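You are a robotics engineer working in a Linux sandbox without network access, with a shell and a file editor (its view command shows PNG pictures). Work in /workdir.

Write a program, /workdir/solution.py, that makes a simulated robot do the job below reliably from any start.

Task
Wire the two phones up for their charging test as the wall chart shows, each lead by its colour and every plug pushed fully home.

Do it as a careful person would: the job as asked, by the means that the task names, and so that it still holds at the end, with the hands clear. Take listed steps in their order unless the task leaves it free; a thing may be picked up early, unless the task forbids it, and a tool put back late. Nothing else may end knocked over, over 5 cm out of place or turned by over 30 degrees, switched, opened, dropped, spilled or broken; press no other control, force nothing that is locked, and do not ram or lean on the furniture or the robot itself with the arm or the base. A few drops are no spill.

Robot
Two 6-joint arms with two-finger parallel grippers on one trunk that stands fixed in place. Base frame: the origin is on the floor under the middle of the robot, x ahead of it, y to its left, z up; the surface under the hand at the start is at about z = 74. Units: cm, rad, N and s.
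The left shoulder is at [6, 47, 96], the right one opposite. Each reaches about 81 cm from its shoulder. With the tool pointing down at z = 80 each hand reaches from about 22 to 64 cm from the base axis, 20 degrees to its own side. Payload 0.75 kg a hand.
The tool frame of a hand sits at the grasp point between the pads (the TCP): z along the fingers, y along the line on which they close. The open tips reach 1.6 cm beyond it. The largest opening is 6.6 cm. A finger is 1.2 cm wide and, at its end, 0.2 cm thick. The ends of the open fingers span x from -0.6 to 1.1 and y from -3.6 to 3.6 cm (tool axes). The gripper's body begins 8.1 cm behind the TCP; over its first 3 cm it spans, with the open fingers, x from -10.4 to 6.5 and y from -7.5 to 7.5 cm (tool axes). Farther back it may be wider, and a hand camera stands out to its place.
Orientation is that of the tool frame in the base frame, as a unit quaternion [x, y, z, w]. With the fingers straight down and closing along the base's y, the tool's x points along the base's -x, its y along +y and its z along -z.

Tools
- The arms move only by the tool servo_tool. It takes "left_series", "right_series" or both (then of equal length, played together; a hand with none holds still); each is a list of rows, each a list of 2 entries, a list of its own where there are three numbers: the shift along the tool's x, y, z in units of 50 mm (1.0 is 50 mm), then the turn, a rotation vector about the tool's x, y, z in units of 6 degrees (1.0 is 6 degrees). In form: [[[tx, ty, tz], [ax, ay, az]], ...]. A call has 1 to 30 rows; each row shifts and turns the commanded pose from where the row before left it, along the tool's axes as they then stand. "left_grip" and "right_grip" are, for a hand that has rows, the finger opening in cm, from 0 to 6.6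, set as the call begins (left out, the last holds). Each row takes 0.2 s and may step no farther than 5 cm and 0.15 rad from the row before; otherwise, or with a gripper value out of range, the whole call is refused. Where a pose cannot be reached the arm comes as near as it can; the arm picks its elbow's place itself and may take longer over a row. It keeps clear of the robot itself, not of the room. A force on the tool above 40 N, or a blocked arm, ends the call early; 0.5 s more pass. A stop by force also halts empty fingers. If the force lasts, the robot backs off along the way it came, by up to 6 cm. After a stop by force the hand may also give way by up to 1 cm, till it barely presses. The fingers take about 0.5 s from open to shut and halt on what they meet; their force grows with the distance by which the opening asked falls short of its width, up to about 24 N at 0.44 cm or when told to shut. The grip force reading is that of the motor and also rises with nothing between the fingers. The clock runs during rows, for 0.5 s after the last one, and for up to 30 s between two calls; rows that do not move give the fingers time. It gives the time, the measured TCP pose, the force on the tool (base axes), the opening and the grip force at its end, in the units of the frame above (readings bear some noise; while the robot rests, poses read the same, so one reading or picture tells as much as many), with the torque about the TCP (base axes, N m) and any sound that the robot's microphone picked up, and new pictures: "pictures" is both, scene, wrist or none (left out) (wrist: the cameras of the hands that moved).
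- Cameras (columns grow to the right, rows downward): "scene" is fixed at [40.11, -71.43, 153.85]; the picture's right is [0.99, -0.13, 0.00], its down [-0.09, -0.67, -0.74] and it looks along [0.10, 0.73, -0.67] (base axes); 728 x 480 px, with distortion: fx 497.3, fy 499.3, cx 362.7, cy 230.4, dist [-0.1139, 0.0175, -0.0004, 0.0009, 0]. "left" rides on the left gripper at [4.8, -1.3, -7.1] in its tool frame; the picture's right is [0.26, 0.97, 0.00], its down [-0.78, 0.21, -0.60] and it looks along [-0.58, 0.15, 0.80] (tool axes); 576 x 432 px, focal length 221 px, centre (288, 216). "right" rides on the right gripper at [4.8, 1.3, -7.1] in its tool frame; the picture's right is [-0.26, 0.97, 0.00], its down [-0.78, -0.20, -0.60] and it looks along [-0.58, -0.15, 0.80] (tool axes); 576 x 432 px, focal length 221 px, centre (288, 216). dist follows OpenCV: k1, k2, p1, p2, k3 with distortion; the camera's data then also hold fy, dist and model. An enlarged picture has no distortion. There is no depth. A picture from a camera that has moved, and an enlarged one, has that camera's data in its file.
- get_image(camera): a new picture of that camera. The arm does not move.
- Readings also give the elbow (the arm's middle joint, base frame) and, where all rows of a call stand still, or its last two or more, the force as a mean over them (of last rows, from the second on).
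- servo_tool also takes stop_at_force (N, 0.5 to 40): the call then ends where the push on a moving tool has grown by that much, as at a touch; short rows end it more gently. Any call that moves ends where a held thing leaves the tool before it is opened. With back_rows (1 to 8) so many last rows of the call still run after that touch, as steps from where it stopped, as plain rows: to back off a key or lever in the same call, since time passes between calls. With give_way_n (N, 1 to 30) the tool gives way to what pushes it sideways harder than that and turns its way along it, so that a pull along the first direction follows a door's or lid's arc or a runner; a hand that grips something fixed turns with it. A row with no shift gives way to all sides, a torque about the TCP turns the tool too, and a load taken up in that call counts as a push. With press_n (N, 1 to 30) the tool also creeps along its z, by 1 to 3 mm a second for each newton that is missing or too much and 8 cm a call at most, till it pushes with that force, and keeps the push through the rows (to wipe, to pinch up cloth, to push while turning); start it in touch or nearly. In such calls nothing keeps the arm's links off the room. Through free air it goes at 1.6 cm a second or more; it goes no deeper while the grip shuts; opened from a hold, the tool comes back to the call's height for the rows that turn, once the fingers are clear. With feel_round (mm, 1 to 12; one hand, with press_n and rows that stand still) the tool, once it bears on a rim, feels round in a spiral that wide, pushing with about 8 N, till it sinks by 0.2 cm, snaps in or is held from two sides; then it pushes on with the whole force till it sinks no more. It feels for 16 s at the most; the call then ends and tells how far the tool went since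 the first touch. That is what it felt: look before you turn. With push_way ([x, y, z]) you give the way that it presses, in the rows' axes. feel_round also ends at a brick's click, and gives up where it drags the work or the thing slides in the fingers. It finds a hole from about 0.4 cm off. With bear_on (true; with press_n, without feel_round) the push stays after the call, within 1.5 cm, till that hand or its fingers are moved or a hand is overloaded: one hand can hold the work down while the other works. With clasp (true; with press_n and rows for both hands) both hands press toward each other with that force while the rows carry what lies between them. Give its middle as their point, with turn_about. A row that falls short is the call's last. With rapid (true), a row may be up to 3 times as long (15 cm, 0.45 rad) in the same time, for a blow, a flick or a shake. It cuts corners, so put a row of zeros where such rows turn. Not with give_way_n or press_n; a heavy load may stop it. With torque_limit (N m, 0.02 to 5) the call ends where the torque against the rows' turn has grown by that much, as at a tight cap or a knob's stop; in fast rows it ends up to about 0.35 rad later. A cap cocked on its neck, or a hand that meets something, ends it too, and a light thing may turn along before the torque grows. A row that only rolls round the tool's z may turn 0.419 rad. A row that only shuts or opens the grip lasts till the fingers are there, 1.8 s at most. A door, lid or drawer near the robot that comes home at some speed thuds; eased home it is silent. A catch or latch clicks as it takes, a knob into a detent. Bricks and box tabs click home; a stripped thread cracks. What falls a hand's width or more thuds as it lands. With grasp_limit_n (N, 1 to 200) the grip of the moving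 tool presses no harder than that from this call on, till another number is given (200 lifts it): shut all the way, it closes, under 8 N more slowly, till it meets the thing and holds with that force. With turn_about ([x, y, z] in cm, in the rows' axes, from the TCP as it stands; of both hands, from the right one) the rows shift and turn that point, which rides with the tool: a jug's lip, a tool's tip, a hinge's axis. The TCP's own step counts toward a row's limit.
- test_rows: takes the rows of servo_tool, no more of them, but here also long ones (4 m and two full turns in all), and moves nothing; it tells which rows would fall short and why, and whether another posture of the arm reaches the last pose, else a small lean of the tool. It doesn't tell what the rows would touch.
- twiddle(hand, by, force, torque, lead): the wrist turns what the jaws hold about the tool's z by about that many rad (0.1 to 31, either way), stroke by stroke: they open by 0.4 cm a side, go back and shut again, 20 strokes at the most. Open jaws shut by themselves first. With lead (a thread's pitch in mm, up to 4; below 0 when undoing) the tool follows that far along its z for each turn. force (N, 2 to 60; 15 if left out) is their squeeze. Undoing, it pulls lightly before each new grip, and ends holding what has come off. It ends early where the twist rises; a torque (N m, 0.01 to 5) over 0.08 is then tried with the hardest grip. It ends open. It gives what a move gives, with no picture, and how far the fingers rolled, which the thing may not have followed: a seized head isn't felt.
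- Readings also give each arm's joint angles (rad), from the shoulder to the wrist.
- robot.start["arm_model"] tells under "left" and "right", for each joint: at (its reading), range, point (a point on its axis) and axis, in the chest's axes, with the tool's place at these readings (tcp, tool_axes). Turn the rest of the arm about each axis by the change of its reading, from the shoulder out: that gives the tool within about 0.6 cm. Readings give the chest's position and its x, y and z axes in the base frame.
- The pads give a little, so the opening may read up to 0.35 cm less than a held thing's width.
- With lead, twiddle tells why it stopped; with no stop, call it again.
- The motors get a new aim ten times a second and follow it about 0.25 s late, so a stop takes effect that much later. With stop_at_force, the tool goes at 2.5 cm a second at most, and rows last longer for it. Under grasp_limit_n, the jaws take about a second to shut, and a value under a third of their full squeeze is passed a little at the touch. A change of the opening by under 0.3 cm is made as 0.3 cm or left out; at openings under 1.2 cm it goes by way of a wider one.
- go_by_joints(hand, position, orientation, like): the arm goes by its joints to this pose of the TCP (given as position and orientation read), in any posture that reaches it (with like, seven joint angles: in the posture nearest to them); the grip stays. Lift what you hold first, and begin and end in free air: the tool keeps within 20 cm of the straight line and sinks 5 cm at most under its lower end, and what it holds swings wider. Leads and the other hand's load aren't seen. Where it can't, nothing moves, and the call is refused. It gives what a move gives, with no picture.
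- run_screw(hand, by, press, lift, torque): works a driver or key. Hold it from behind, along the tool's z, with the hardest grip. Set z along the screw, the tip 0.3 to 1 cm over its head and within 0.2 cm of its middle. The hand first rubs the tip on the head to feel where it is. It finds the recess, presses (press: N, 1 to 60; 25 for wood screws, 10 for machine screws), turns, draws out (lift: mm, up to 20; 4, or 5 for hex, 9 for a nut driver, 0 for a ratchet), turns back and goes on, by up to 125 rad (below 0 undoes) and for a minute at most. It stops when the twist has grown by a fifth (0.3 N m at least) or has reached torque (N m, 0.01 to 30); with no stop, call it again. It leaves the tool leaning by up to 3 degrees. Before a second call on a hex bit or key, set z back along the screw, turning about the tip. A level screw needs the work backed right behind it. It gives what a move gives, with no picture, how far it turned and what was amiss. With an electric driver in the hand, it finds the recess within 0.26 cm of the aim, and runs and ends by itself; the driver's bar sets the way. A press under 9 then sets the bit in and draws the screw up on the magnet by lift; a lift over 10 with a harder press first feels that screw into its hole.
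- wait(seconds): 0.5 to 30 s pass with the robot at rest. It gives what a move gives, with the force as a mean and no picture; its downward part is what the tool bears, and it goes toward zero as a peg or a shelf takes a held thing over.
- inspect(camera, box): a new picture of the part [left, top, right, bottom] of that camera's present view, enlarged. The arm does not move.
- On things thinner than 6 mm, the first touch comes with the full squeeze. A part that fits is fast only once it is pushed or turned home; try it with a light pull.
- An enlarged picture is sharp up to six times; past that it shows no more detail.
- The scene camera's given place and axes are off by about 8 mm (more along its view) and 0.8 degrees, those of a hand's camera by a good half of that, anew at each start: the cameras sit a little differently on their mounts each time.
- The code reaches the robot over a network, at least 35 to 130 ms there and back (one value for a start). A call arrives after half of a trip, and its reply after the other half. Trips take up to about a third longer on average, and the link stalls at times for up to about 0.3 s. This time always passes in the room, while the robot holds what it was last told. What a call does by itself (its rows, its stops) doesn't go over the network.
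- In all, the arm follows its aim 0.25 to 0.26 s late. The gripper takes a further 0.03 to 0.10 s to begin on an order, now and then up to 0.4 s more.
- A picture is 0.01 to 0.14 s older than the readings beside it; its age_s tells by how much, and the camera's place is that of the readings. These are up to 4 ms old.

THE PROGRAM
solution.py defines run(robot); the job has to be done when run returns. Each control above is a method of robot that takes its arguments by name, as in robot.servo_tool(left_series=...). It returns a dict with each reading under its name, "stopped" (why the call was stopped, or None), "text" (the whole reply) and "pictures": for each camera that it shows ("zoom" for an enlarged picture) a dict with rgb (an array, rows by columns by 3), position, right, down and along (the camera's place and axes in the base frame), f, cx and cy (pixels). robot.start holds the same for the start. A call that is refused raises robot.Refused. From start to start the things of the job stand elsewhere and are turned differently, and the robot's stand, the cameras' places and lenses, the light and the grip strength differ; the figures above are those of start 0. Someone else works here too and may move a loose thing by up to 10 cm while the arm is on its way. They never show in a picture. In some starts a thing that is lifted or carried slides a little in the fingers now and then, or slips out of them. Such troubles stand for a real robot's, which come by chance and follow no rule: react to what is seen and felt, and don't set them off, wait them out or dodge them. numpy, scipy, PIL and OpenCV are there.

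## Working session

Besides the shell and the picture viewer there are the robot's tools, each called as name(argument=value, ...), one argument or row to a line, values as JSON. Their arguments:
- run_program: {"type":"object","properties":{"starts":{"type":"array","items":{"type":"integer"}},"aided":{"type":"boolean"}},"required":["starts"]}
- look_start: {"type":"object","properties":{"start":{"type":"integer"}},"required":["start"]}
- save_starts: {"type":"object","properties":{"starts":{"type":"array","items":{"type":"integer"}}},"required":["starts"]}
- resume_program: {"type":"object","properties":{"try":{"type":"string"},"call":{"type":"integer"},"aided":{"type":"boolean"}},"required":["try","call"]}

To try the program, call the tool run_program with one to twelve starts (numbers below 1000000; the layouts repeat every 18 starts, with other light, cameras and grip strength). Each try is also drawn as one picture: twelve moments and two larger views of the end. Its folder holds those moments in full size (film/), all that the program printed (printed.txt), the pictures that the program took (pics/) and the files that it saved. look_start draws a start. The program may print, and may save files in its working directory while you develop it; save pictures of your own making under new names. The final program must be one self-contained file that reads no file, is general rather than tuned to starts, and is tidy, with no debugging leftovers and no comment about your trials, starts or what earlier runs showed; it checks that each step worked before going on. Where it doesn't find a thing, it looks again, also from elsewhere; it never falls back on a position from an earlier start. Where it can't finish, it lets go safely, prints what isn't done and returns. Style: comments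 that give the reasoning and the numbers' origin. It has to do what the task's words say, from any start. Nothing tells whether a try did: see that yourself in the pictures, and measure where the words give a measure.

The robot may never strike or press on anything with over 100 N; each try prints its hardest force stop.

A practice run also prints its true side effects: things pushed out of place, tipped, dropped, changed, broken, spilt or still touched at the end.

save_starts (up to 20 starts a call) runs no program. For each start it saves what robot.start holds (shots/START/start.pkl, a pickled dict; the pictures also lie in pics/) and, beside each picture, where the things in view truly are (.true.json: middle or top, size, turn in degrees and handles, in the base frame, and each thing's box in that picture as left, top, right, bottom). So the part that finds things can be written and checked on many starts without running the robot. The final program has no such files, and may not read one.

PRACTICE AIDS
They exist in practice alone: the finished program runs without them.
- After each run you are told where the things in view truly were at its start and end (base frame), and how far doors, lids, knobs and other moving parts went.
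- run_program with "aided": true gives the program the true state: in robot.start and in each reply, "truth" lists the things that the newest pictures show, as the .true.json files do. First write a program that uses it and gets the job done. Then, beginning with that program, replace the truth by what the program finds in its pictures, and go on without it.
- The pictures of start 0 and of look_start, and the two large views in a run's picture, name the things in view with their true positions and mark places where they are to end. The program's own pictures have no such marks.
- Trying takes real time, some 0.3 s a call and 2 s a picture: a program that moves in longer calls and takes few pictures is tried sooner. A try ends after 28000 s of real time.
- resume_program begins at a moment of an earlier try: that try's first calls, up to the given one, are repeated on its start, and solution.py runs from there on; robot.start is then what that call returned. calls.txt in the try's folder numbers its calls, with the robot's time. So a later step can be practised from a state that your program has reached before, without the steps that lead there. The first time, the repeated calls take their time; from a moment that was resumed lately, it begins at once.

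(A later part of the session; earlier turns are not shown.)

run_program(
  starts=[0,1,5,14],
  aided=true,
)

```text
start 0: the program ran to its end; ended at 1307 s after 909 calls; force stops 0; side effects: none; picture: runs/027_start0/film.png
truly, at the start (base frame, cm): red lead middle [30.4, 6.1, 74.3]; red banana plug middle [41.2, 12.4, 74.5], turned -79.0 degrees; red banana plug middle [42.8, 4.6, 74.5], turned -79.0 degrees; black lead middle [30.4, 30.5, 74.3]; black banana plug middle [42.8, 31.3, 74.5], turned -105.0 degrees; black banana plug middle [40.7, 23.6, 74.5], turned -105.0 degrees; blue lead middle [27.3, -7.2, 74.2]; blue wide usb plug middle [38.7, -3.1, 74.5], turned -90.0 degrees; blue small usb plug middle [38.8, -11.1, 74.4], turned -90.0 degrees; white lead middle [34.9, -19.7, 74.2]; white wide usb plug middle [46.7, -22.2, 74.5], turned -121.0 degrees; white small usb plug middle [42.6, -29.1, 74.4], turned -121.0 degrees; charge meter middle [58.0, 5.5, 78.8], turned -90.0 degrees; bench supply middle [60.4, 25.3, 81.5], turned -92.0 degrees; phone holder middle [61.3, -17.6, 76.3], turned -89.0 degrees
truly, at the end (base frame, cm): red lead middle [39.9, 17.9, 76.1]; red banana plug middle [52.0, 24.7, 78.0], turned -101.0 degrees; red banana plug middle [50.0, 8.5, 78.0], turned -90.0 degrees; black lead middle [40.7, 23.2, 76.0]; black banana plug middle [53.1, 30.6, 78.0], turned -101.0 degrees; black banana plug middle [49.9, 13.0, 78.0], turned -90.0 degrees; blue lead middle [40.8, -12.2, 75.9]; blue wide usb plug middle [49.7, -2.0, 77.9], turned -90.0 degrees; blue small usb plug middle [52.4, -23.1, 77.9], turned -94.0 degrees; white lead middle [40.8, -7.9, 76.3]; white wide usb plug middle [49.7, 2.7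, 78.0], turned -89.0 degrees; white small usb plug middle [52.2, -12.4, 78.0], turned -87.0 degrees; bench supply middle [63.0, 25.6, 81.5], turned -101.0 degrees

start 1: the program ran to its end; ended at 1216 s after 828 calls; force stops 1, the hardest at 43 N; side effects: none; picture: runs/027_start1/film.png
truly, at the start (base frame, cm): red lead middle [31.0, 0.8, 74.3]; red banana plug middle [41.2, 8.0, 74.5], turned -73.0 degrees; red banana plug middle [43.5, 0.4, 74.5], turned -73.0 degrees; black lead middle [25.8, 20.2, 74.3]; black banana plug middle [35.0, 28.6, 74.5], turned -66.0 degrees; black banana plug middle [38.2, 21.2, 74.5], turned -66.0 degrees; blue lead middle [25.7, -2.7, 74.3]; blue wide usb plug middle [37.0, 1.7, 74.5], turned -88.0 degrees; blue small usb plug middle [37.2, -6.3, 74.4], turned -88.0 degrees; white lead middle [32.2, -18.4, 74.2]; white wide usb plug middle [42.9, -12.8, 74.5], turned -82.0 degrees; white small usb plug middle [44.1, -20.7, 74.4], turned -82.0 degrees; phone holder middle [62.2, -19.0, 76.3], turned -85.0 degrees; charge meter middle [59.7, 4.8, 78.8], turned -94.0 degrees
truly, at the end (base frame, cm): red lead middle [43.3, 9.0, 76.5]; red banana plug middle [51.9, 20.7, 78.0], turned -83.0 degrees; red banana plug middle [51.8, 8.3, 78.0], turned -93.0 degrees; black lead middle [40.2, 19.2, 75.9]; black banana plug middle [51.0, 26.6, 78.0], turned -83.0 degrees; black banana plug middle [52.1, 12.8, 78.0], turned -94.0 degrees; blue lead middle [45.0, -10.6, 77.5]; blue wide usb plug middle [50.9, -2.2, 78.0], turned -94.0 degrees; blue small usb plug middle [53.9, -25.2, 78.0], turned -89.0 degrees; white lead middle [41.5, -7.3, 75.9]; white wide usb plug middle [51.2, 2.5, 78.0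], turned -93.0 degrees; white small usb plug middle [52.7, -14.3, 77.9], turned -86.0 degrees; bench supply middle [62.1, 24.9, 81.5], turned -83.0 degrees
Not done: black banana plug into supply MINUS: the plug cannot be reached.

start 5: the program ran to its end; ended at 1018 s after 667 calls; force stops 0; side effects: none; picture: runs/027_start5/film.png
truly, at the start (base frame, cm): red lead middle [28.8, 14.0, 74.3]; red banana plug middle [39.1, 21.0, 74.5], turned -75.0 degrees; red banana plug middle [41.2, 13.3, 74.5], turned -75.0 degrees; black lead middle [33.6, 30.5, 74.3]; black banana plug middle [44.6, 36.4, 74.5], turned -80.0 degrees; black banana plug middle [46.0, 28.6, 74.5], turned -80.0 degrees; blue lead middle [32.0, -8.5, 74.2]; blue wide usb plug middle [41.5, -1.0, 74.5], turned -71.0 degrees; blue small usb plug middle [44.1, -8.4, 74.4], turned -73.0 degrees; white lead middle [30.0, -14.2, 74.4]; white wide usb plug middle [41.9, -13.3, 74.5], turned -102.0 degrees; white small usb plug middle [40.4, -20.3, 74.4], turned -102.0 degrees; phone holder middle [58.1, -13.3, 76.3], turned -91.0 degrees; charge meter middle [58.0, 10.5, 78.8], turned -90.0 degrees; bench supply middle [66.0, 31.8, 81.5], turned -72.0 degrees
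truly, at the end (base frame, cm): red lead middle [42.4, 20.6, 76.0]; red banana plug middle [56.9, 25.7, 78.0], turned -72.0 degrees; red banana plug middle [50.0, 13.5, 78.0], turned -90.0 degrees; black lead middle [41.3, 25.2, 76.1]; black banana plug middle [55.0, 31.4, 78.0], turned -73.0 degrees; black banana plug middle [49.8, 18.0, 78.0], turned -90.0 degrees; blue lead middle [39.2, -7.5, 76.0]; blue wide usb plug middle [49.7, 2.9, 78.0], turned -89.0 degrees; blue small usb plug middle [49.1, -18.6, 78.0], turned -94.0 degrees; white lead middle [38.6, 0.1, 76.0]; white wide usb plug middle [49.6, 7.5, 78.0], turned -85.0 degrees; white small usb plug middle [49.2, -7.8, 78.0], turned -87.0 degrees; bench supply middle [66.1, 31.8, 81.5], turned -72.0 degrees

start 14: the program ran to its end; ended at 907 s after 609 calls; force stops 0; side effects: none; picture: runs/027_start14/film.png
truly, at the start (base frame, cm): red lead middle [37.8, 15.5, 74.3]; red banana plug middle [49.5, 19.8, 74.5], turned -88.0 degrees; red banana plug middle [49.7, 11.8, 74.5], turned -88.0 degrees; black lead middle [28.7, 23.4, 74.2]; black banana plug middle [41.2, 24.3, 74.5], turned -104.0 degrees; black banana plug middle [39.0, 16.7, 74.6], turned -103.0 degrees; blue lead middle [32.1, 2.6, 74.2]; blue wide usb plug middle [43.5, 6.5, 74.5], turned -90.0 degrees; blue small usb plug middle [43.5, -1.5, 74.4], turned -90.0 degrees; white lead middle [34.5, -13.7, 74.2]; white wide usb plug middle [46.2, -10.8, 74.5], turned -95.0 degrees; white small usb plug middle [45.5, -18.8, 74.4], turned -95.0 degrees; charge meter middle [62.7, 11.8, 78.8], turned -86.0 degrees; phone holder middle [61.2, -13.9, 76.3], turned -91.0 degrees; bench supply middle [67.5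, 30.3, 81.5], turned -91.0 degrees
truly, at the end (base frame, cm): red lead middle [44.2, 20.5, 77.8]; red banana plug middle [56.8, 27.5, 78.0], turned -91.0 degrees; red banana plug middle [54.1, 14.5, 78.0], turned -88.0 degrees; black lead middle [44.2, 27.2, 76.1]; black banana plug middle [57.0, 33.5, 78.0], turned -91.0 degrees; black banana plug middle [54.0, 19.0, 78.0], turned -88.0 degrees; blue lead middle [43.1, -6.9, 76.2]; blue wide usb plug middle [54.3, 3.9, 78.0], turned -84.0 degrees; blue small usb plug middle [52.1, -19.1, 78.0], turned -99.0 degrees; white lead middle [42.4, 0.6, 76.0]; white wide usb plug middle [54.0, 8.9, 78.0], turned -92.0 degrees; white small usb plug middle [52.2, -8.3, 77.9], turned -90.0 degrees
```

```bash
cd /workdir; cp -r src old/src_027; for s in 0 1; do echo == $s; grep -E "OPTIONS|PLAN|ASIDE|SETBACK|SEATED|\[[0-9]+\] |lost|opening|RESYNC|True$" runs/027_start$s/notes.txt | grep -v loose | sed -e "s/banana plug into//; s/USB plug into//; s/'//g" | cut -c1-150; done
```

```text
== 0
14 L OPTIONS [(red, meter, 6), (red, supply, 1), (black, supply, 0), (black, meter, 1)]
14 L PLAN black  supply MINUS 0.2 left 52 0 0.88
14 L ASIDE black  supply MINUS [45.45 30.96 74.55] [  0.    0.  -15.4] [44.   28.   74.55] [ 0.   0.  -2.8] 76
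38 L OPTIONS [(red, meter, 6), (red, supply, 1), (black, supply, 0), (black, meter, 1)]
38 L PLAN black  supply MINUS 0.25 left 52 0 0.88
244 L SETBACK black  supply MINUS the plug has slid too far in the fingers
259 L OPTIONS [(red, meter, 6), (red, supply, 1), (black, supply, 0), (black, meter, 1)]
269 R OPTIONS [(blue, meter, 0), (blue, holder, 1), (white, meter, 3), (white, holder, 7)]
269 R PLAN blue wide  meter OUT B 0.81 right 52 0 0.81
   [301] [heard: snap]
304 R push 13 [ 0.89 -0.    0.01] [ 5.96  7.94 -2.12] slid -0.03 True
319 R OPTIONS [(blue, holder, 1), (white, meter, 2), (white, holder, 7)]
327 L OPTIONS [(red, meter, 6), (red, supply, 1), (black, supply, 0), (black, meter, 1)]
327 L PLAN black  supply MINUS 0.51 left 46 15 0.77
346 L held lost 1.0 11
351 L SETBACK black  supply MINUS the plug cannot be made out in the fingers
365 L OPTIONS [(red, meter, 6), (red, supply, 1), (black, supply, 0), (black, meter, 1)]
374 R OPTIONS [(blue, holder, 1), (white, meter, 2), (white, holder, 7)]
374 L ASIDE black  meter MINUS [44.51 21.58 74.55] [  0.    0.  -10.2] [45.   18.   74.55] [ 0.   0.  -0.8] 64
396 L OPTIONS [(red, meter, 6), (red, supply, 0), (black, supply, 0), (black, meter, 1)]
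396 L PLAN red  supply PLUS 0.8 left 40 0 0.8
   [430] [heard: snap]
432 L push 16 [1.69 0.05 0.03] [ 1.66 -1.6   2.43] slid 0.02 True
441 L OPTIONS [(red, meter, 0), (black, supply, 0), (black, meter, 0)]
441 L PLAN red  meter PLUS 0.83 left 64 0 0.88
   [473] [heard: snap]
475 L push 13 [ 1.49  0.   -0.04] [ 3.42 -5.9   3.27] slid -0.04 True
486 L OPTIONS [(black, supply, 0), (black, meter, 0)]
486 L PLAN black  meter MINUS 0.82 left 58 0 0.83
   [520] [heard: snap]
522 L push 14 [ 1.57  0.02 -0.06] [ 2.32 -4.15  1.29] slid 0.02 True
532 L OPTIONS [(black, supply, 0)]
538 R OPTIONS [(blue, holder, 1), (white, meter, 1), (white, holder, 7)]
538 R ASIDE white wide  meter OUT A [ 48.89 -22.66  74.48] [  0.   0. -29.] [ 49.   -17.    74.48] [0. 0. 2.] 64
557 R OPTIONS [(blue, holder, 0), (white, meter, 1), (white, holder, 7)]
557 R PLAN blue small  holder blue phone 0.98 right 58 0 0.97
   [584] [heard: snap]
586 R push 13 [ 0.63 -0.    0.04] [ 4.53  4.25 -0.06] slid -0.05 True
593 R OPTIONS [(white, meter, 0), (white, holder, 6)]
593 R PLAN white wide  meter OUT A 0.38 right 40 0 0.95
   [604] [stopped in row 5 (right hand): the held thing left the tool; the commanded pose is now the measured one]
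606 L SETBACK white wide  meter OUT A the arm was held up on its way
617 R OPTIONS [(white, meter, 0), (white, holder, 6)]
621 L OPTIONS [(black, supply, 0)]
621 R PLAN white wide  meter OUT A 0.38 right 40 0 0.92
   [656] [heard: snap]
659 R push 14 [ 0.9   0.01 -0.02] [ 3.32  4.68 -2.71] slid -0.15 True
668 R OPTIONS [(white, holder, 0)]
668 R PLAN white small  holder white phone 0.98 right 58 0 0.97
   [698] [heard: snap]
700 R push 14 [ 0.74 -0.08 -0.01] [5.03 5.78 1.39] slid -0.02 True
707 L OPTIONS [(black, supply, 0)]
707 L PLAN black  supply MINUS 0.77 left 46 15 0.77
   [741] [heard: snap]
743 L push 16 [1.7  0.04 0.02] [ 2.08 -1.47  2.46] slid -0.01 True
749 L SEATED red  meter PLUS [-0.17  0.01 -0.01] [ 1.1 -0.7 -0.2] 1.0 70 (1.0, 88)
753 L SEATED black  meter MINUS [-0.14  0.03 -0.02] [ 1.6 -0.2  0.5] 0.97 64 (1.0, 61)
757 L SEATED red  supply PLUS [ 0.05  0.01 -0.01] [ 0.1 -0.4  0.5] 0.91 52 (1.0, 53)
761 L SEATED black  supply MINUS [ 0.08  0.05 -0.01] [ 0.4 -1.2  0.2] 0.98 59 (1.0, 50)
766 R SEATED blue small  holder blue phone [-0.13  0.04  0.01] [ 0.   0.1 -4.9] 1.0 70 (0.92, 49)
770 R SEATED white small  holder white phone [-0.12 -0.04  0.03] [ 0.6  2.9 10.9] 1.0 60 (0.86, 51)
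801 R SEATED blue wide  meter OUT B [-0.02  0.    0.05] [-0.2 -4.1  0.6] 1.0 93 (1.0, 32)
805 R SEATED white wide  meter OUT A [-0.09  0.    0.09] [-0.4 -1.8  0.7] 1.0 88 (1.0, 57)
809 R SEATED blue small  holder blue phone [-0.09  0.04 -0.  ] [ 1.6 -1.1 -5.2] 0.98 64 (0.96, 52)
813 R SEATED white small  holder white phone [-0.03 -0.    0.01] [0.6 1.  2.2] 1.0 62 (0.9, 54)
817 R SEATED blue wide  meter OUT B [-0.03  0.01  0.06] [ 0.2 -4.1  0.7] 1.0 95 (1.0, 32)
821 R SEATED white wide  meter OUT A [-0.09  0.    0.09] [-0.3 -1.8  0.7] 1.0 88 (1.0, 55)
826 L SEATED red  meter PLUS [-0.19  0.01 -0.01] [ 1.1 -0.9 -0.4] 1.0 69 (0.99, 81)
865 L SEATED black  meter MINUS [-0.13  0.04 -0.02] [ 2.5 -0.2  0.5] 0.86 56 (1.0, 62)
869 L SEATED red  supply PLUS [ 0.05  0.01 -0.02] [ 0.1 -0.5  0.4] 0.93 54 (1.0, 57)
873 L SEATED black  supply MINUS [ 0.05  0.05 -0.01] [ 0.1 -0.8  0.3] 0.98 58 (1.0, 49)
877 L SEATED red  meter PLUS [-0.01  0.   -0.01] [ 0.3 -0.7  0.2] 1.0 67 (1.0, 84)
881 L SEATED black  meter MINUS [-0.1   0.04 -0.02] [ 1.8 -1.1  0.5] 0.95 63 (1.0, 65)
885 L SEATED red  supply PLUS [ 0.06  0.01 -0.02] [ 0.3 -0.6  0.4] 0.88 51 (1.0, 58)
889 L SEATED black  supply MINUS [ 0.03  0.05 -0.01] [ 0.6 -0.2  0.3] 0.98 57 (1.0, 50)
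894 R SEATED blue small  holder blue phone [-0.15  0.05  0.01] [ 0.3  0.3 -5.3] 1.0 70 (0.94, 50)
898 R SEATED white small  holder white phone [-0.02 -0.01  0.01] [0.7 0.7 2.2] 1.0 62 (0.9, 54)
902 R SEATED blue wide  meter OUT B [-0.05  0.01  0.07] [-0.7 -4.1  0.6] 1.0 95 (1.0, 32)
906 R SEATED white wide  meter OUT A [-0.09  0.    0.09] [-0.4 -1.7  0.7] 1.0 88 (1.0, 56)
== 1
16 L OPTIONS [(red, meter, 6), (red, supply, 1), (black, supply, 0), (black, meter, 0)]
16 L PLAN black  supply MINUS 0.95 left 52 0 0.95
   [23] [stopped in row 1 (left hand): the force on the tool passed its limit at 43 N (the readings are from after the ]
26 L opening 1.33
30 L SETBACK black  supply MINUS the plug is not in the fingers
47 L OPTIONS [(red, meter, 6), (red, supply, 1), (black, supply, 0), (black, meter, 0)]
47 L PLAN black  meter MINUS 0.83 left 58 0 0.83
   [83] [heard: snap]
86 L push 14 [ 1.59  0.02 -0.04] [ 2.74 -2.26 -1.8 ] slid 0.0 True
88 R RESYNC [-0.39  0.58  2.17]
102 L OPTIONS [(red, meter, 6), (red, supply, 1), (black, supply, 0)]
111 R OPTIONS [(blue, meter, 7), (blue, holder, 1), (white, meter, 2), (white, holder, 6)]
111 L PLAN black  supply MINUS 0.95 left 52 0 0.95
   [142] [heard: snap]
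144 L push 14 [ 1.68  0.02 -0.13] [ 2.75 -4.67  0.36] slid -0.01 True
154 L OPTIONS [(red, meter, 6), (red, supply, 1)]
163 R OPTIONS [(blue, meter, 7), (blue, holder, 1), (white, meter, 2), (white, holder, 6)]
163 L ASIDE blue wide  meter OUT B [39.43  1.69 74.48] [0.  0.  3.8] [45.    4.   74.48] [ 0.   0.  -2.2] 64
186 L OPTIONS [(red, meter, 6), (red, supply, 0)]
186 L PLAN red  supply PLUS 0.95 left 52 0 0.95
   [218] [heard: snap]
220 L push 15 [ 1.74  0.01 -0.08] [ 3.04 -5.42  1.35] slid 0.01 True
230 L OPTIONS [(red, meter, 0)]
230 L PLAN red  meter PLUS 0.88 left 58 0 0.88
   [264] [heard: snap]
267 L push 14 [ 1.65 -0.02  0.08] [ 5.64 -4.68 -4.45] slid 0.01 True
281 R OPTIONS [(blue, meter, 0), (blue, holder, 2), (white, meter, 2), (white, holder, 6)]
281 R PLAN blue wide  meter OUT B 0.38 left 40 0 0.72
   [315] [heard: snap]
317 L push 13 [0.82 0.   0.07] [ 5.75 -9.28  0.39] slid -0.02 True
330 R OPTIONS [(blue, holder, 1), (white, meter, 1), (white, holder, 6)]
330 R ASIDE white small  holder white phone [ 46.16 -21.33  74.41] [0.  0.  9.9] [ 49.   -18.    74.41] [0.  0.  7.3] 64
351 R OPTIONS [(blue, holder, 0), (white, meter, 1), (white, holder, 6)]
351 R PLAN blue small  holder blue phone 0.87 right 64 0 0.87
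378 R held lost 0.61 11
383 L SETBACK blue small  holder blue phone the plug cannot be made out in the fingers
395 R OPTIONS [(blue, holder, 0), (white, meter, 1), (white, holder, 7)]
395 R PLAN blue small  holder blue phone 0.87 right 64 0 0.87
413 R RESYNC [-0.03 -1.2  -1.62]
   [429] [heard: snap]
431 R push 14 [ 0.75 -0.08 -0.04] [5.87 1.93 3.94] slid 0.03 True
438 R OPTIONS [(white, meter, 2), (white, holder, 8)]
438 R ASIDE white wide  meter OUT A [ 43.21 -13.09  74.48] [ 0.   0.  15.7] [47.   -9.   74.48] [ 0.   0.  -1.4] 64
   [450] [heard: pop]
453 R RESYNC [-0.25  1.34  1.67]
458 R OPTIONS [(white, meter, 0), (white, holder, 0)]
458 R PLAN white wide  meter OUT A 0.0 None 0 0 0.91
458 R ASIDE white wide  meter OUT A [46.09 -8.89 74.48] [0.  0.  3.7] [35.    0.   74.48] [ 0.   0.  -1.4] 64
476 R OPTIONS [(white, meter, 0), (white, holder, 0)]
476 R PLAN white wide  meter OUT A 0.75 left 58 0 0.91
494 L held lost 0.36 29
498 L SETBACK white wide  meter OUT A the plug cannot be made out in the fingers
508 R OPTIONS [(white, meter, 0), (white, holder, 0)]
508 R PLAN white small  holder white phone 0.98 right 58 0 0.97
522 R RESYNC [-0.2  -1.49 -1.39]
   [536] [heard: snap]
538 R push 13 [ 0.71 -0.09 -0.06] [2.41 2.19 2.48] slid 0.01 True
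544 R OPTIONS [(white, meter, 0)]
544 R PLAN white wide  meter OUT A 0.73 left 58 0 0.91
549 L SETBACK white wide  meter OUT A the plug is not where it was
558 R OPTIONS [(white, meter, 0)]
558 R PLAN white wide  meter OUT A 0.57 left 58 0 0.92
   [593] [heard: snap]
594 L RESYNC [ 0.28 -1.01  1.89]
595 L push 13 [0.82 0.42 0.07] [ 7.53 -8.61  2.83] slid -0.01 True
597 R RESYNC [ 0.52 -0.21  2.07]
604 L SEATED blue wide  meter OUT B [-0.34  0.07  0.07] [ -1.1  -4.7 -12.4] 0.98 87 (0.92, 24)
646 L SEATED white wide  meter OUT A [-0.03  0.03  0.11] [-2.4 -4.  -0.2] 0.98 96 (1.0, 65)
650 L SEATED red  meter PLUS [ 0.02  0.04 -0.01] [ 3.2 -2.3  0.4] 0.95 63 (1.0, 80)
654 L SEATED black  meter MINUS [-0.1   0.04 -0.02] [3.6 1.2 0.9] 0.97 64 (1.0, 67)
658 L SEATED red  supply PLUS [ 0.06 -0.01 -0.02] [ 1.7 -0.7  0.4] 0.92 59 (0.96, 55)
662 L SEATED black  supply MINUS [0.18 0.08 0.04] [  2.5 -12.2   0.4] 0.8 56 (1.0, 57)
669 L SETBACK black  supply MINUS the plug is not where it was
678 R SEATED blue small  holder blue phone [-0.36 -0.13  0.01] [-0.   1.2 18.8] 0.07 5 (0.88, 46)
682 R SEATED white small  holder white phone [-0.12 -0.01  0.02] [0.4 0.3 4.9] 1.0 63 (0.95, 52)
686 R OPTIONS [(blue, holder, 2)]
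696 L OPTIONS [(black, supply, 2)]
696 R ASIDE blue small  holder blue phone [ 41.48 -15.98  74.41] [  0.    0.  -50.7] [ 40.   -19.    74.41] [0.  0.  7.7] 64
718 R OPTIONS [(blue, holder, 0)]
724 L OPTIONS [(black, supply, 2)]
724 R PLAN blue small  holder blue phone 0.87 right 64 0 0.87
   [757] [heard: snap]
760 R push 15 [0.62 0.   0.03] [ 2.8  -0.49 -4.44] slid 0.06 True
769 L OPTIONS [(black, supply, 2)]
769 L SETBACK black  supply MINUS the plug cannot be reached
780 L OPTIONS [(black, supply, 2)]
780 L SETBACK black  supply MINUS the plug cannot be reached
791 L OPTIONS [(black, supply, 0)]
791 L PLAN black  supply MINUS 0.0 None 0 0 0.95
791 L SETBACK black  supply MINUS the plug cannot be reached
800 L SEATED blue wide  meter OUT B [0.06 0.05 0.01] [-1.2 -3.9  0.1] 0.94 84 (1.0, 27)
804 L SEATED white wide  meter OUT A [-0.03  0.02  0.11] [-2.4 -3.9 -0.1] 0.99 95 (1.0, 68)
808 L SEATED red  meter PLUS [ 0.01  0.03 -0.01] [ 2.5 -1.8  0.6] 0.98 65 (1.0, 81)
812 L SEATED black  meter MINUS [-0.06  0.03 -0.02] [ 3.  -0.9  0.4] 0.91 60 (1.0, 66)
816 L SEATED red  supply PLUS [ 0.06 -0.01 -0.02] [ 1.4 -0.4  0.3] 0.94 60 (0.73, 58)
821 R SEATED blue small  holder blue phone [-0.09 -0.01  0.01] [-2.   2.7 -4.5] 0.97 67 (0.86, 42)
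825 R SEATED white small  holder white phone [-0.17  0.02  0.02] [-0.7  0.3 -2.3] 1.0 68 (0.86, 50)
```

View /workdir/runs/027_start1/film.png

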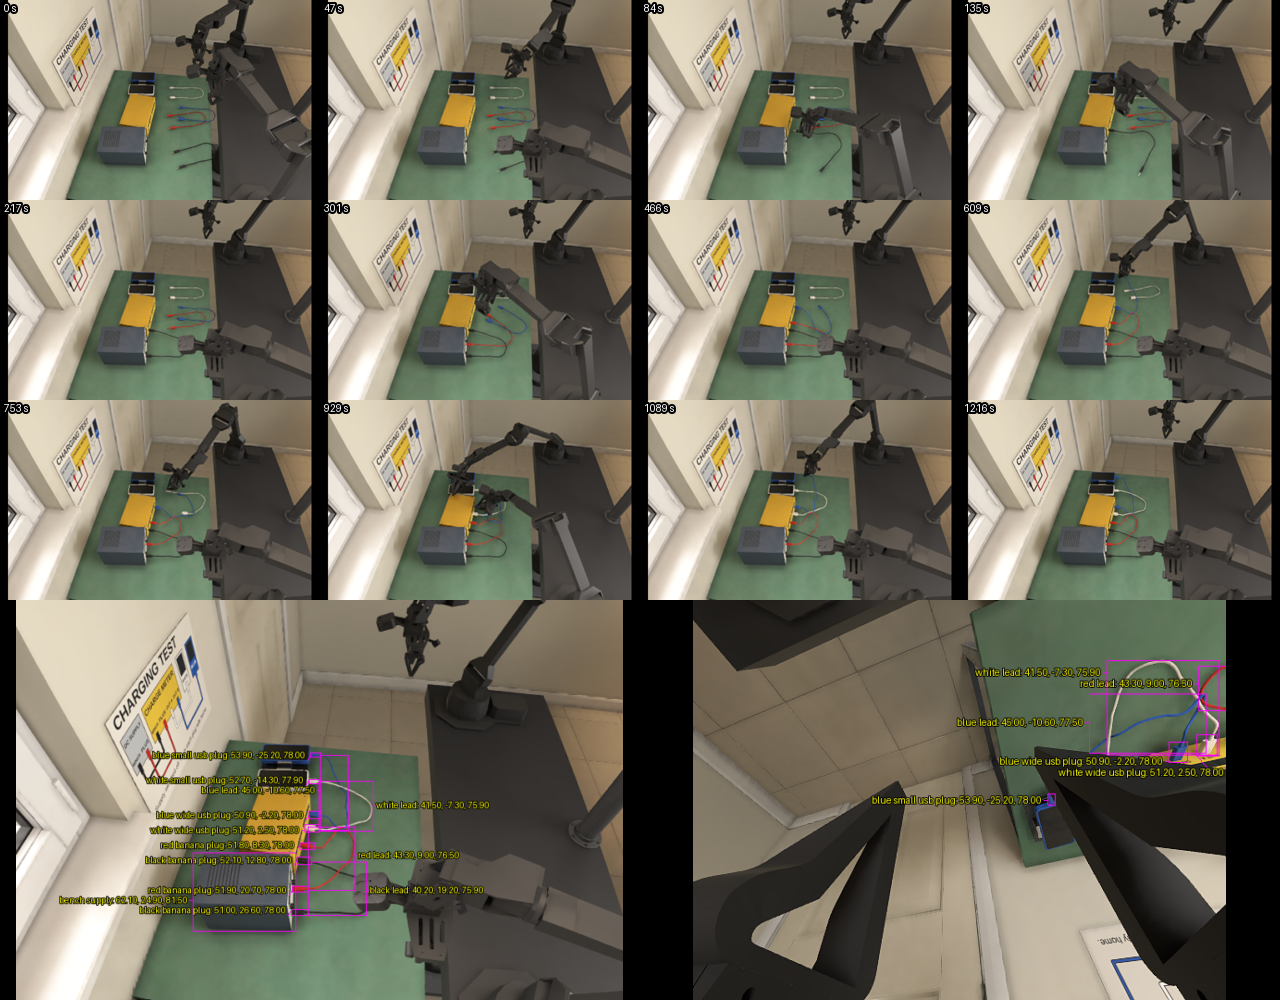

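```bash
cd /workdir && cat > tools/sm.sh <<'E'
#!/bin/bash
# sm.sh RUN START [pattern]: short summary of a try
grep -E "${3:-PLAN|ASIDE|SETBACK|\[[0-9]+\] \[.(stop|heard: [^s])|lost|opening|True$}" /workdir/runs/$(printf %03d $1)_start$2/notes.txt | grep -v loose | sed -e "s/banana plug into//; s/USB plug into//; s/'//g; s/  */ /g" | cut -c1-130
E
chmod +x tools/sm.sh; for s in 5 14; do echo == $s; tools/sm.sh 27 $s 'PLAN|ASIDE|SETBACK|\[[0-9]+\] \[.(stop|heard: [^s])|lost|opening|True$|SEATED'; done; sed -n '/^38 L PLAN/,/^244/p' runs/027_start0/notes.txt | cut -c1-120 | sed 's/  */ /g' | head -64
```

```text
== 5
14 L PLAN red meter PLUS 0.88 left 58 0 0.88
52 L push 15 [1.62 0. 0.03] [ 2.82 -3.23 1.09] slid -0.05 True
65 L PLAN red supply PLUS 0.21 left 52 -15 0.21
103 L push 17 [1.66 0.05 0.08] [ 1.25 -3.26 1.37] slid 0.07 True
112 L PLAN black meter MINUS 0.8 left 58 0 0.8
120 L SETBACK black meter MINUS the plug is not where it was
140 R PLAN blue wide meter OUT B 0.45 right 40 0 0.93
174 R push 13 [ 0.87 0.02 -0.06] [1.22 4.81 0.85] slid 0.0 True
185 R PLAN white wide meter OUT A 0.0 None 0 0 0.97
185 R ASIDE white wide meter OUT A [ 41.84 -12.92 74.48] [ 0. 0. -19.1] [34. 8. 74.48] [0. 0. 0.8] 64
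204 R PLAN white wide meter OUT A 0.97 left 52 0 0.97
240 L push 13 [0.87 0.38 0.1 ] [ 3.15 -1.7 -2.48] slid -0.04 True
257 L PLAN black meter MINUS 0.79 left 58 0 0.79
297 L push 14 [ 1.46 -0.01 0.03] [ 2.41 -3.55 3.37] slid -0.25 True
307 L PLAN black supply MINUS 0.95 left 52 0 0.95
339 L push 14 [1.54 0.02 0.08] [ 2.24 -3.93 0.13] slid 0.03 True
347 R ASIDE white small holder white phone [ 37.96 -16.68 74.41] [ 0. 0. -59.5] [ 34. -18. 74.41] [0. 0. 0.3] 64
368 R PLAN blue small holder blue phone 0.98 right 58 0 0.97
398 R push 13 [ 0.81 -0.01 -0.07] [6.49 6.45 1.76] slid 0.01 True
404 R PLAN white small holder white phone 0.98 right 58 0 0.97
434 R push 13 [ 0.83 -0.06 -0.05] [2.51 2.81 1.75] slid 0.02 True
440 R SEATED blue small holder blue phone [-0.07 0.02 0. ] [ 1.8 0.9 -1.8] 1.0 64 (0.91, 48)
444 R SEATED white small holder white phone [ 0.03 -0.02 0. ] [-0.9 -0.1 4.3] 0.98 64 (0.95, 55)
448 R SEATED blue wide meter OUT B [-0.19 -0.02 0.04] [ 1. -3.1 7.3] 1.0 88 (0.94, 29)
487 L SEATED white wide meter OUT A [-0.17 -0.01 0.1 ] [-0.1 -4. 4.9] 0.98 93 (0.98, 59)
491 L SEATED red meter PLUS [-0.01 0.05 -0.02] [ 3.2 -1.6 0.6] 0.92 61 (1.0, 80)
495 L SEATED black meter MINUS [-0.05 0.03 -0.02] [ 2.8 -0.8 0.5] 0.92 61 (1.0, 64)
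499 L SEATED red supply PLUS [-0.02 0. -0. ] [ 0. -0.2 -0.5] 0.98 62 (1.0, 61)
503 L SEATED black supply MINUS [0.25 0.08 0.07] [ 2.1 -12.9 -1. ] 0.76 52 (1.0, 61)
513 L held lost 0.92 11
 [515] [heard: pop]
520 L SETBACK black supply MINUS the plug cannot be made out in the fingers
530 L PLAN black supply MINUS 0.95 left 52 0 0.95
562 L push 14 [1.66 0.01 0.03] [ 2.24 -4.93 0.76] slid 0.03 True
568 L SEATED white wide meter OUT A [-0.14 -0.02 0.08] [-1.1 -4.6 4.5] 0.98 92 (1.0, 61)
572 L SEATED red meter PLUS [-0. 0.05 -0.02] [ 3.1 -1.7 0.5] 0.92 61 (1.0, 78)
576 L SEATED black meter MINUS [-0.01 0.03 -0.01] [ 2.3 -1.2 0.6] 0.92 61 (1.0, 65)
580 L SEATED red supply PLUS [-0.02 -0. -0.01] [-0.1 -0.3 -0.3] 0.98 63 (1.0, 62)
584 L SEATED black supply MINUS [-0.03 0.02 0.02] [-2.4 -0.1 -1.1] 0.9 55 (1.0, 62)
589 R SEATED blue small holder blue phone [-0.08 0.03 -0. ] [ 1.4 0.9 -3.2] 1.0 64 (0.89, 49)
593 R SEATED white small holder white phone [-0.01 -0.02 0. ] [-1. -0. 3.7] 1.0 65 (0.88, 53)
597 R SEATED blue wide meter OUT B [-0.13 -0.03 0.05] [0.8 0. 9.4] 1.0 85 (1.0, 31)
635 R SEATED blue small holder blue phone [-0.06 0.03 -0. ] [ 1.8 -0.1 -3.9] 1.0 64 (0.91, 49)
639 R SEATED white small holder white phone [ 0.02 -0.02 -0.01] [-1.1 -1. 3.5] 1.0 65 (0.95, 54)
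643 R SEATED blue wide meter OUT B [ 0.02 -0.01 0.03] [ 0.4 -2. 1.1] 1.0 87 (0.97, 30)
648 L SEATED white wide meter OUT A [-0.17 -0.02 0.1 ] [-0.1 -4.1 4.9] 0.98 93 (1.0, 61)
652 L SEATED red meter PLUS [-0.01 0.05 -0.01] [ 2.4 -1.9 0.2] 0.94 62 (0.99, 78)
656 L SEATED black meter MINUS [-0.07 0.03 -0.02] [ 2.8 -0.5 0.7] 0.95 63 (1.0, 66)
660 L SEATED red supply PLUS [-0.02 -0. -0. ] [-0.1 -0.1 -0.3] 0.98 62 (1.0, 61)
664 L SEATED black supply MINUS [-0.04 0.02 0.01] [-2.4 0.3 -1.1] 0.89 56 (1.0, 60)
== 14
14 L PLAN black supply MINUS 0.6 left 52 15 0.77
50 L push 15 [ 1.71 -0.02 0.02] [ 6.3 -2.02 2.69] slid -0.01 True
68 R PLAN blue wide meter OUT B 0.3 left 40 0 0.3
104 L push 13 [0.84 0. 0.08] [ 2.7 -3.04 -2.46] slid -0.01 True
117 R PLAN white wide meter OUT A 0.0 None 0 0 0.76
117 R ASIDE white wide meter OUT A [ 48.06 -11.18 74.48] [ 0. 0. -4.9] [41. 5. 74.48] [0. 0. 4.2] 64
137 R PLAN white wide meter OUT A 0.55 left 58 0 0.76
173 L push 13 [0.91 0.05 0.1 ] [ 3.76 -5.86 2.62] slid 0.05 True
185 R PLAN white small holder white phone 0.98 right 58 0 0.97
219 R push 14 [ 0.75 0.01 -0.05] [5.74 6.9 0.42] slid 0.01 True
226 R PLAN blue small holder blue phone 0.68 right 58 0 0.97
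259 R push 13 [ 0.64 -0.01 -0.1 ] [ 4.39 2.96 -1.2 ] slid 0.03 True
268 L ASIDE black meter MINUS [40.67 15.46 74.55] [ 0. 0. -62.5] [41. 30. 74.55] [0. 0. 5.2] 64
287 L PLAN red meter PLUS 0.81 left 58 0 0.81
323 L push 14 [1.58 0.03 0.03] [ 2.59 -4.9 1.08] slid 0.01 True
333 L ASIDE black meter MINUS [41.81 24.42 74.55] [ 0. 0. -66.2] [42. 31. 74.55] [0. 0. 5.6] 64
351 L PLAN red supply PLUS 0.8 left 40 0 0.8
385 L push 15 [ 1.63 0.05 -0.01] [ 1.4 -2.69 1.35] slid 0.01 True
391 L PLAN black meter MINUS 0.77 left 52 0 0.78
429 L push 15 [ 1.64 -0.01 0.02] [ 2.82 -3.18 0.87] slid 0.06 True
439 L SEATED blue wide meter OUT B [-0.1 -0. 0.05] [ 0.1 -3.2 3.9] 0.99 90 (1.0, 26)
443 L SEATED white wide meter OUT A [-0.2 -0.01 0.14] [ 0.4 -3.3 1.2] 1.0 97 (1.0, 63)
454 L held lost 0.46 26
 [455] [heard: pop]
459 L SETBACK white wide meter OUT A the plug cannot be made out in the fingers
469 L SEATED red meter PLUS [-0.04 0.03 -0.01] [ 3. -1.5 0.4] 0.98 64 (1.0, 108)
473 L SEATED black meter MINUS [0.29 0.07 0.08] [ 2. -12.6 -0.5] 0.78 52 (1.0, 66)
511 L SEATED red supply PLUS [ 0.06 0. -0. ] [ 1.1 -1.3 -0. ] 0.89 49 (1.0, 55)
515 L SEATED black supply MINUS [ 0.13 0.02 -0.02] [-1.1 -3.1 0.1] 0.91 63 (1.0, 52)
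520 R SEATED blue small holder blue phone [-0.15 0.05 0. ] [-1.2 1.5 -7.3] 0.97 64 (0.88, 45)
524 R SEATED white small holder white phone [-0.05 0.01 -0. ] [-1.2 -1. 1.1] 1.0 68 (0.97, 56)
531 R PLAN white wide meter OUT A 0.63 left 40 0 0.77
568 L push 14 [0.93 0.09 0.1 ] [ 1.67 -3.76 0.7 ] slid 0.01 True
577 L SEATED blue wide meter OUT B [-0.1 -0.01 0.06] [ 0.1 -3.1 4.1] 1.0 90 (1.0, 25)
581 L SEATED white wide meter OUT A [-0.15 0.04 0.1 ] [-1.9 -0.5 -4.8] 0.98 84 (1.0, 56)
585 L SEATED red meter PLUS [-0.06 0.01 -0. ] [ 0.9 -1.3 0. ] 0.97 64 (0.99, 78)
589 L SEATED black meter MINUS [-0.01 0.04 -0.02] [ 3.4 -0.9 0.4] 0.91 58 (1.0, 66)
593 L SEATED red supply PLUS [ 0.07 0.01 -0.02] [ 1.8 -1.6 0.1] 0.84 46 (1.0, 54)
597 L SEATED black supply MINUS [ 0.11 0.02 -0.02] [-1.1 -2.3 0.1] 0.91 64 (1.0, 50)
602 R SEATED blue small holder blue phone [-0.13 0.05 0. ] [-1.6 0.2 -8.7] 0.98 64 (0.88, 46)
606 R SEATED white small holder white phone [-0.05 0.01 -0. ] [-0.9 -1.5 0. ] 1.0 67 (0.98, 57)
38 L PLAN black banana plug into supply MINUS 0.25 left 52 0 0.88
40 L plug [43.92 26.24 74.36] [ 1. -4.1 -22.9] off [-1.6 -0.87 -0.19] 0.97 92
42 L plug [43.74 25.95 74.48] [ 1.6 -2.6 -23. ] off [-0.18 -0.29 0.12] 0.83 70
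42 L take [0.12 0.43 2.28] [-0.5 -1.5 0.4] [-1.76 1.4 2.67]
44 L plug [43.64 25.95 74.53] [ 0.1 -0.4 -23.4] off [-0.1 0. 0.05] 0.95 76
44 L take [ 0.29 -0.05 0.22] [ 1.5 -2.4 0.2] [-10.47 6.03 15.69]
48 L held change [-0.04 -0. -0.16] [-0.8 7.7 0.4] 0.87 27 1.0
50 L tip [-4.47 1.15 7.15] [ 1. -0.3 2.4] (1.0, 91)
53 L tip [-2.22 0.15 0.19] [ 0.1 -0.1 0.2] (0.96, 43)
55 L tip [-0.97 0. 0.24] [ 0.1 0.2 -0.1] (0.92, 48)
57 L tip [-0.4 0.06 0.23] [-0.1 0.2 0.1] (0.93, 51)
59 L tip [ 0.2 -0.18 -0.02] [-0.2 0.7 -0.5] (0.92, 54)
59 L SWEEP 0 [-0.31 -0.95] [ 0.2 -0.18 -0.02] [-7.13 1. 2.42]
61 L tip [ 0.2 -0.13 -0.06] [-0.7 0.7 0.1] (0.91, 53)
61 L push 7 [ 0.2 -0.13 -0.06] [-7.65 -2.59 -0.19] slid 0.01 False
63 L tip [ 0.22 -0.11 -0.05] [-0.5 0.6 0.2] (0.93, 54)
63 L push 10 [ 0.22 -0.11 -0.05] [-11.98 -2.53 0.33] slid 0.01 False
65 L tip [ 0.23 -0.13 -0.05] [-0.9 0.6 0.4] (0.91, 53)
65 L push 11.5 [ 0.23 -0.13 -0.05] [-14.27 -0.65 0.33] slid 0.01 False
67 L tip [ 0.25 -0.1 -0.06] [-0.6 0.7 0.4] (0.93, 53)
67 L push 13 [ 0.25 -0.1 -0.06] [-12.84 -2.49 -0.34] slid 0.03 False
69 L tip [ 0.27 -0.14 -0.07] [-1. 0.4 0.6] (0.9, 52)
69 L push 14 [ 0.27 -0.14 -0.07] [-14.66 0.5 1.58] slid 0.03 False
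71 L tip [ 0.27 -0.14 -0.12] [-1.1 0.5 0.7] (0.91, 52)
71 L push 15 [ 0.27 -0.14 -0.12] [-13.62 -0.19 0.56] slid 0.01 False
73 L tip [ 0.27 -0.14 -0.12] [-1.4 0.4 0.9] (0.91, 51)
73 L push 16 [ 0.27 -0.14 -0.12] [-14.79 -1.03 0.46] slid 0.01 False
75 L tip [ 0.27 -0.13 -0.15] [-2. 0.3 1.3] (0.91, 50)
75 L push 17 [ 0.27 -0.13 -0.15] [-13.85 -0.94 0.04] slid 0.02 False
77 L tip [ 0.29 -0.15 -0.16] [-1.7 0. 1.3] (0.93, 53)
77 L push 18.5 [ 0.29 -0.15 -0.16] [-19.09 0.68 0.31] slid 0.08 False
79 L tip [ 0.31 -0.14 -0.16] [-1.9 0. 1.6] (0.91, 52)
79 L push 20 [ 0.31 -0.14 -0.16] [-18.47 -0.58 0.16] slid 0.11 False
81 L tip [ 0.3 -0.17 -0.07] [-1.7 -0.5 2.2] (0.93, 56)
81 L push 22 [ 0.3 -0.17 -0.07] [-17.42 -1.32 -1.07] slid 0.34 False
84 L tip [-1.37 0.6 -1.03] [0.9 0.8 1. ] (0.93, 26)
86 L tip [-0.69 -0.35 0.99] [-0.8 -0.3 -1. ] (0.97, 59)
88 L tip [-0.42 0.24 0.24] [0.1 0.2 0.1] (0.92, 48)
90 L tip [ 0.3 -0.04 0.09] [ 0.1 0.7 -0.1] (0.89, 51)
90 L SWEEP 0.1 [-0.28 -0.96] [ 0.3 -0.04 0.09] [-4.96 0.49 1.56]
92 L tip [ 0.28 -0.03 0.02] [ 0.1 0.6 -0.1] (0.91, 50)
92 L push 7 [ 0.28 -0.03 0.02] [-9.03 0.56 2.95] slid 0.02 False
94 L tip [ 0.32 -0.04 -0.03] [ 0.3 0.6 -0.1] (0.89, 47)
94 L push 10 [ 0.32 -0.04 -0.03] [-10.21 -0.76 1.05] slid -0.01 False
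96 L tip [ 0.32 -0.06 -0.07] [-0.4 0.4 0.4] (0.93, 51)
96 L push 11.5 [ 0.32 -0.06 -0.07] [-12.37 0. 1.98] slid 0.01 False
98 L tip [ 0.32 -0.05 -0.12] [-0.3 0.4 0. ] (0.94, 49)
98 L push 13 [ 0.32 -0.05 -0.12] [-13.44 0.31 1.93] slid 0.01 False
100 L tip [ 0.3 -0.01 -0.15] [-0.3 0.2 0.5] (0.94, 49)
100 L push 14 [ 0.3 -0.01 -0.15] [-11.33 -0.81 -0.52] slid 0.04 False
102 L tip [ 0.35 -0.04 -0.14] [-0.7 0.1 0.7] (0.94, 49)
102 L push 15 [ 0.35 -0.04 -0.14] [-15.13 -0.66 1.56] slid 0.02 False
104 L tip [ 0.33 -0.02 -0.17] [-0.4 0.3 0.9] (0.92, 47)
104 L push 16 [ 0.33 -0.02 -0.17] [-13.6 -1.29 0.87] slid 0.04 False
106 L tip [ 0.35 -0.05 -0.16] [-0.7 0.1 1.1] (0.93, 50)
106 L push 17 [ 0.35 -0.05 -0.16] [-15.68 -0.09 0.01] slid 0.04 False
108 L tip [ 0.37 -0.06 -0.13] [-0.7 -0.2 1.4] (0.93, 51)
108 L push 18.5 [ 0.37 -0.06 -0.13] [-15.63 -1.21 -0.83] slid 0.12 False
110 L tip [ 0.34 -0.07 -0.07] [-1. -0.7 2.1] (0.89, 50)
110 L push 20 [ 0.34 -0.07 -0.07] [-16.37 0.12 -1.16] slid 0.38 False
112 L tip [ 0.35 -0.08 0.04] [-1.1 -1.1 3. ] (0.88, 52)
112 L push 22 [ 0.35 -0.08 0.04] [-18.57 -0.05 -0.73] slid 0.59 False
115 L tip [-1.54 0.13 -0.98] [1. 0.7 0.2] (0.88, 35)
117 L tip [-0.99 -0. 1. ] [-0.7 -0.5 -0.4] (0.97, 59)
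```

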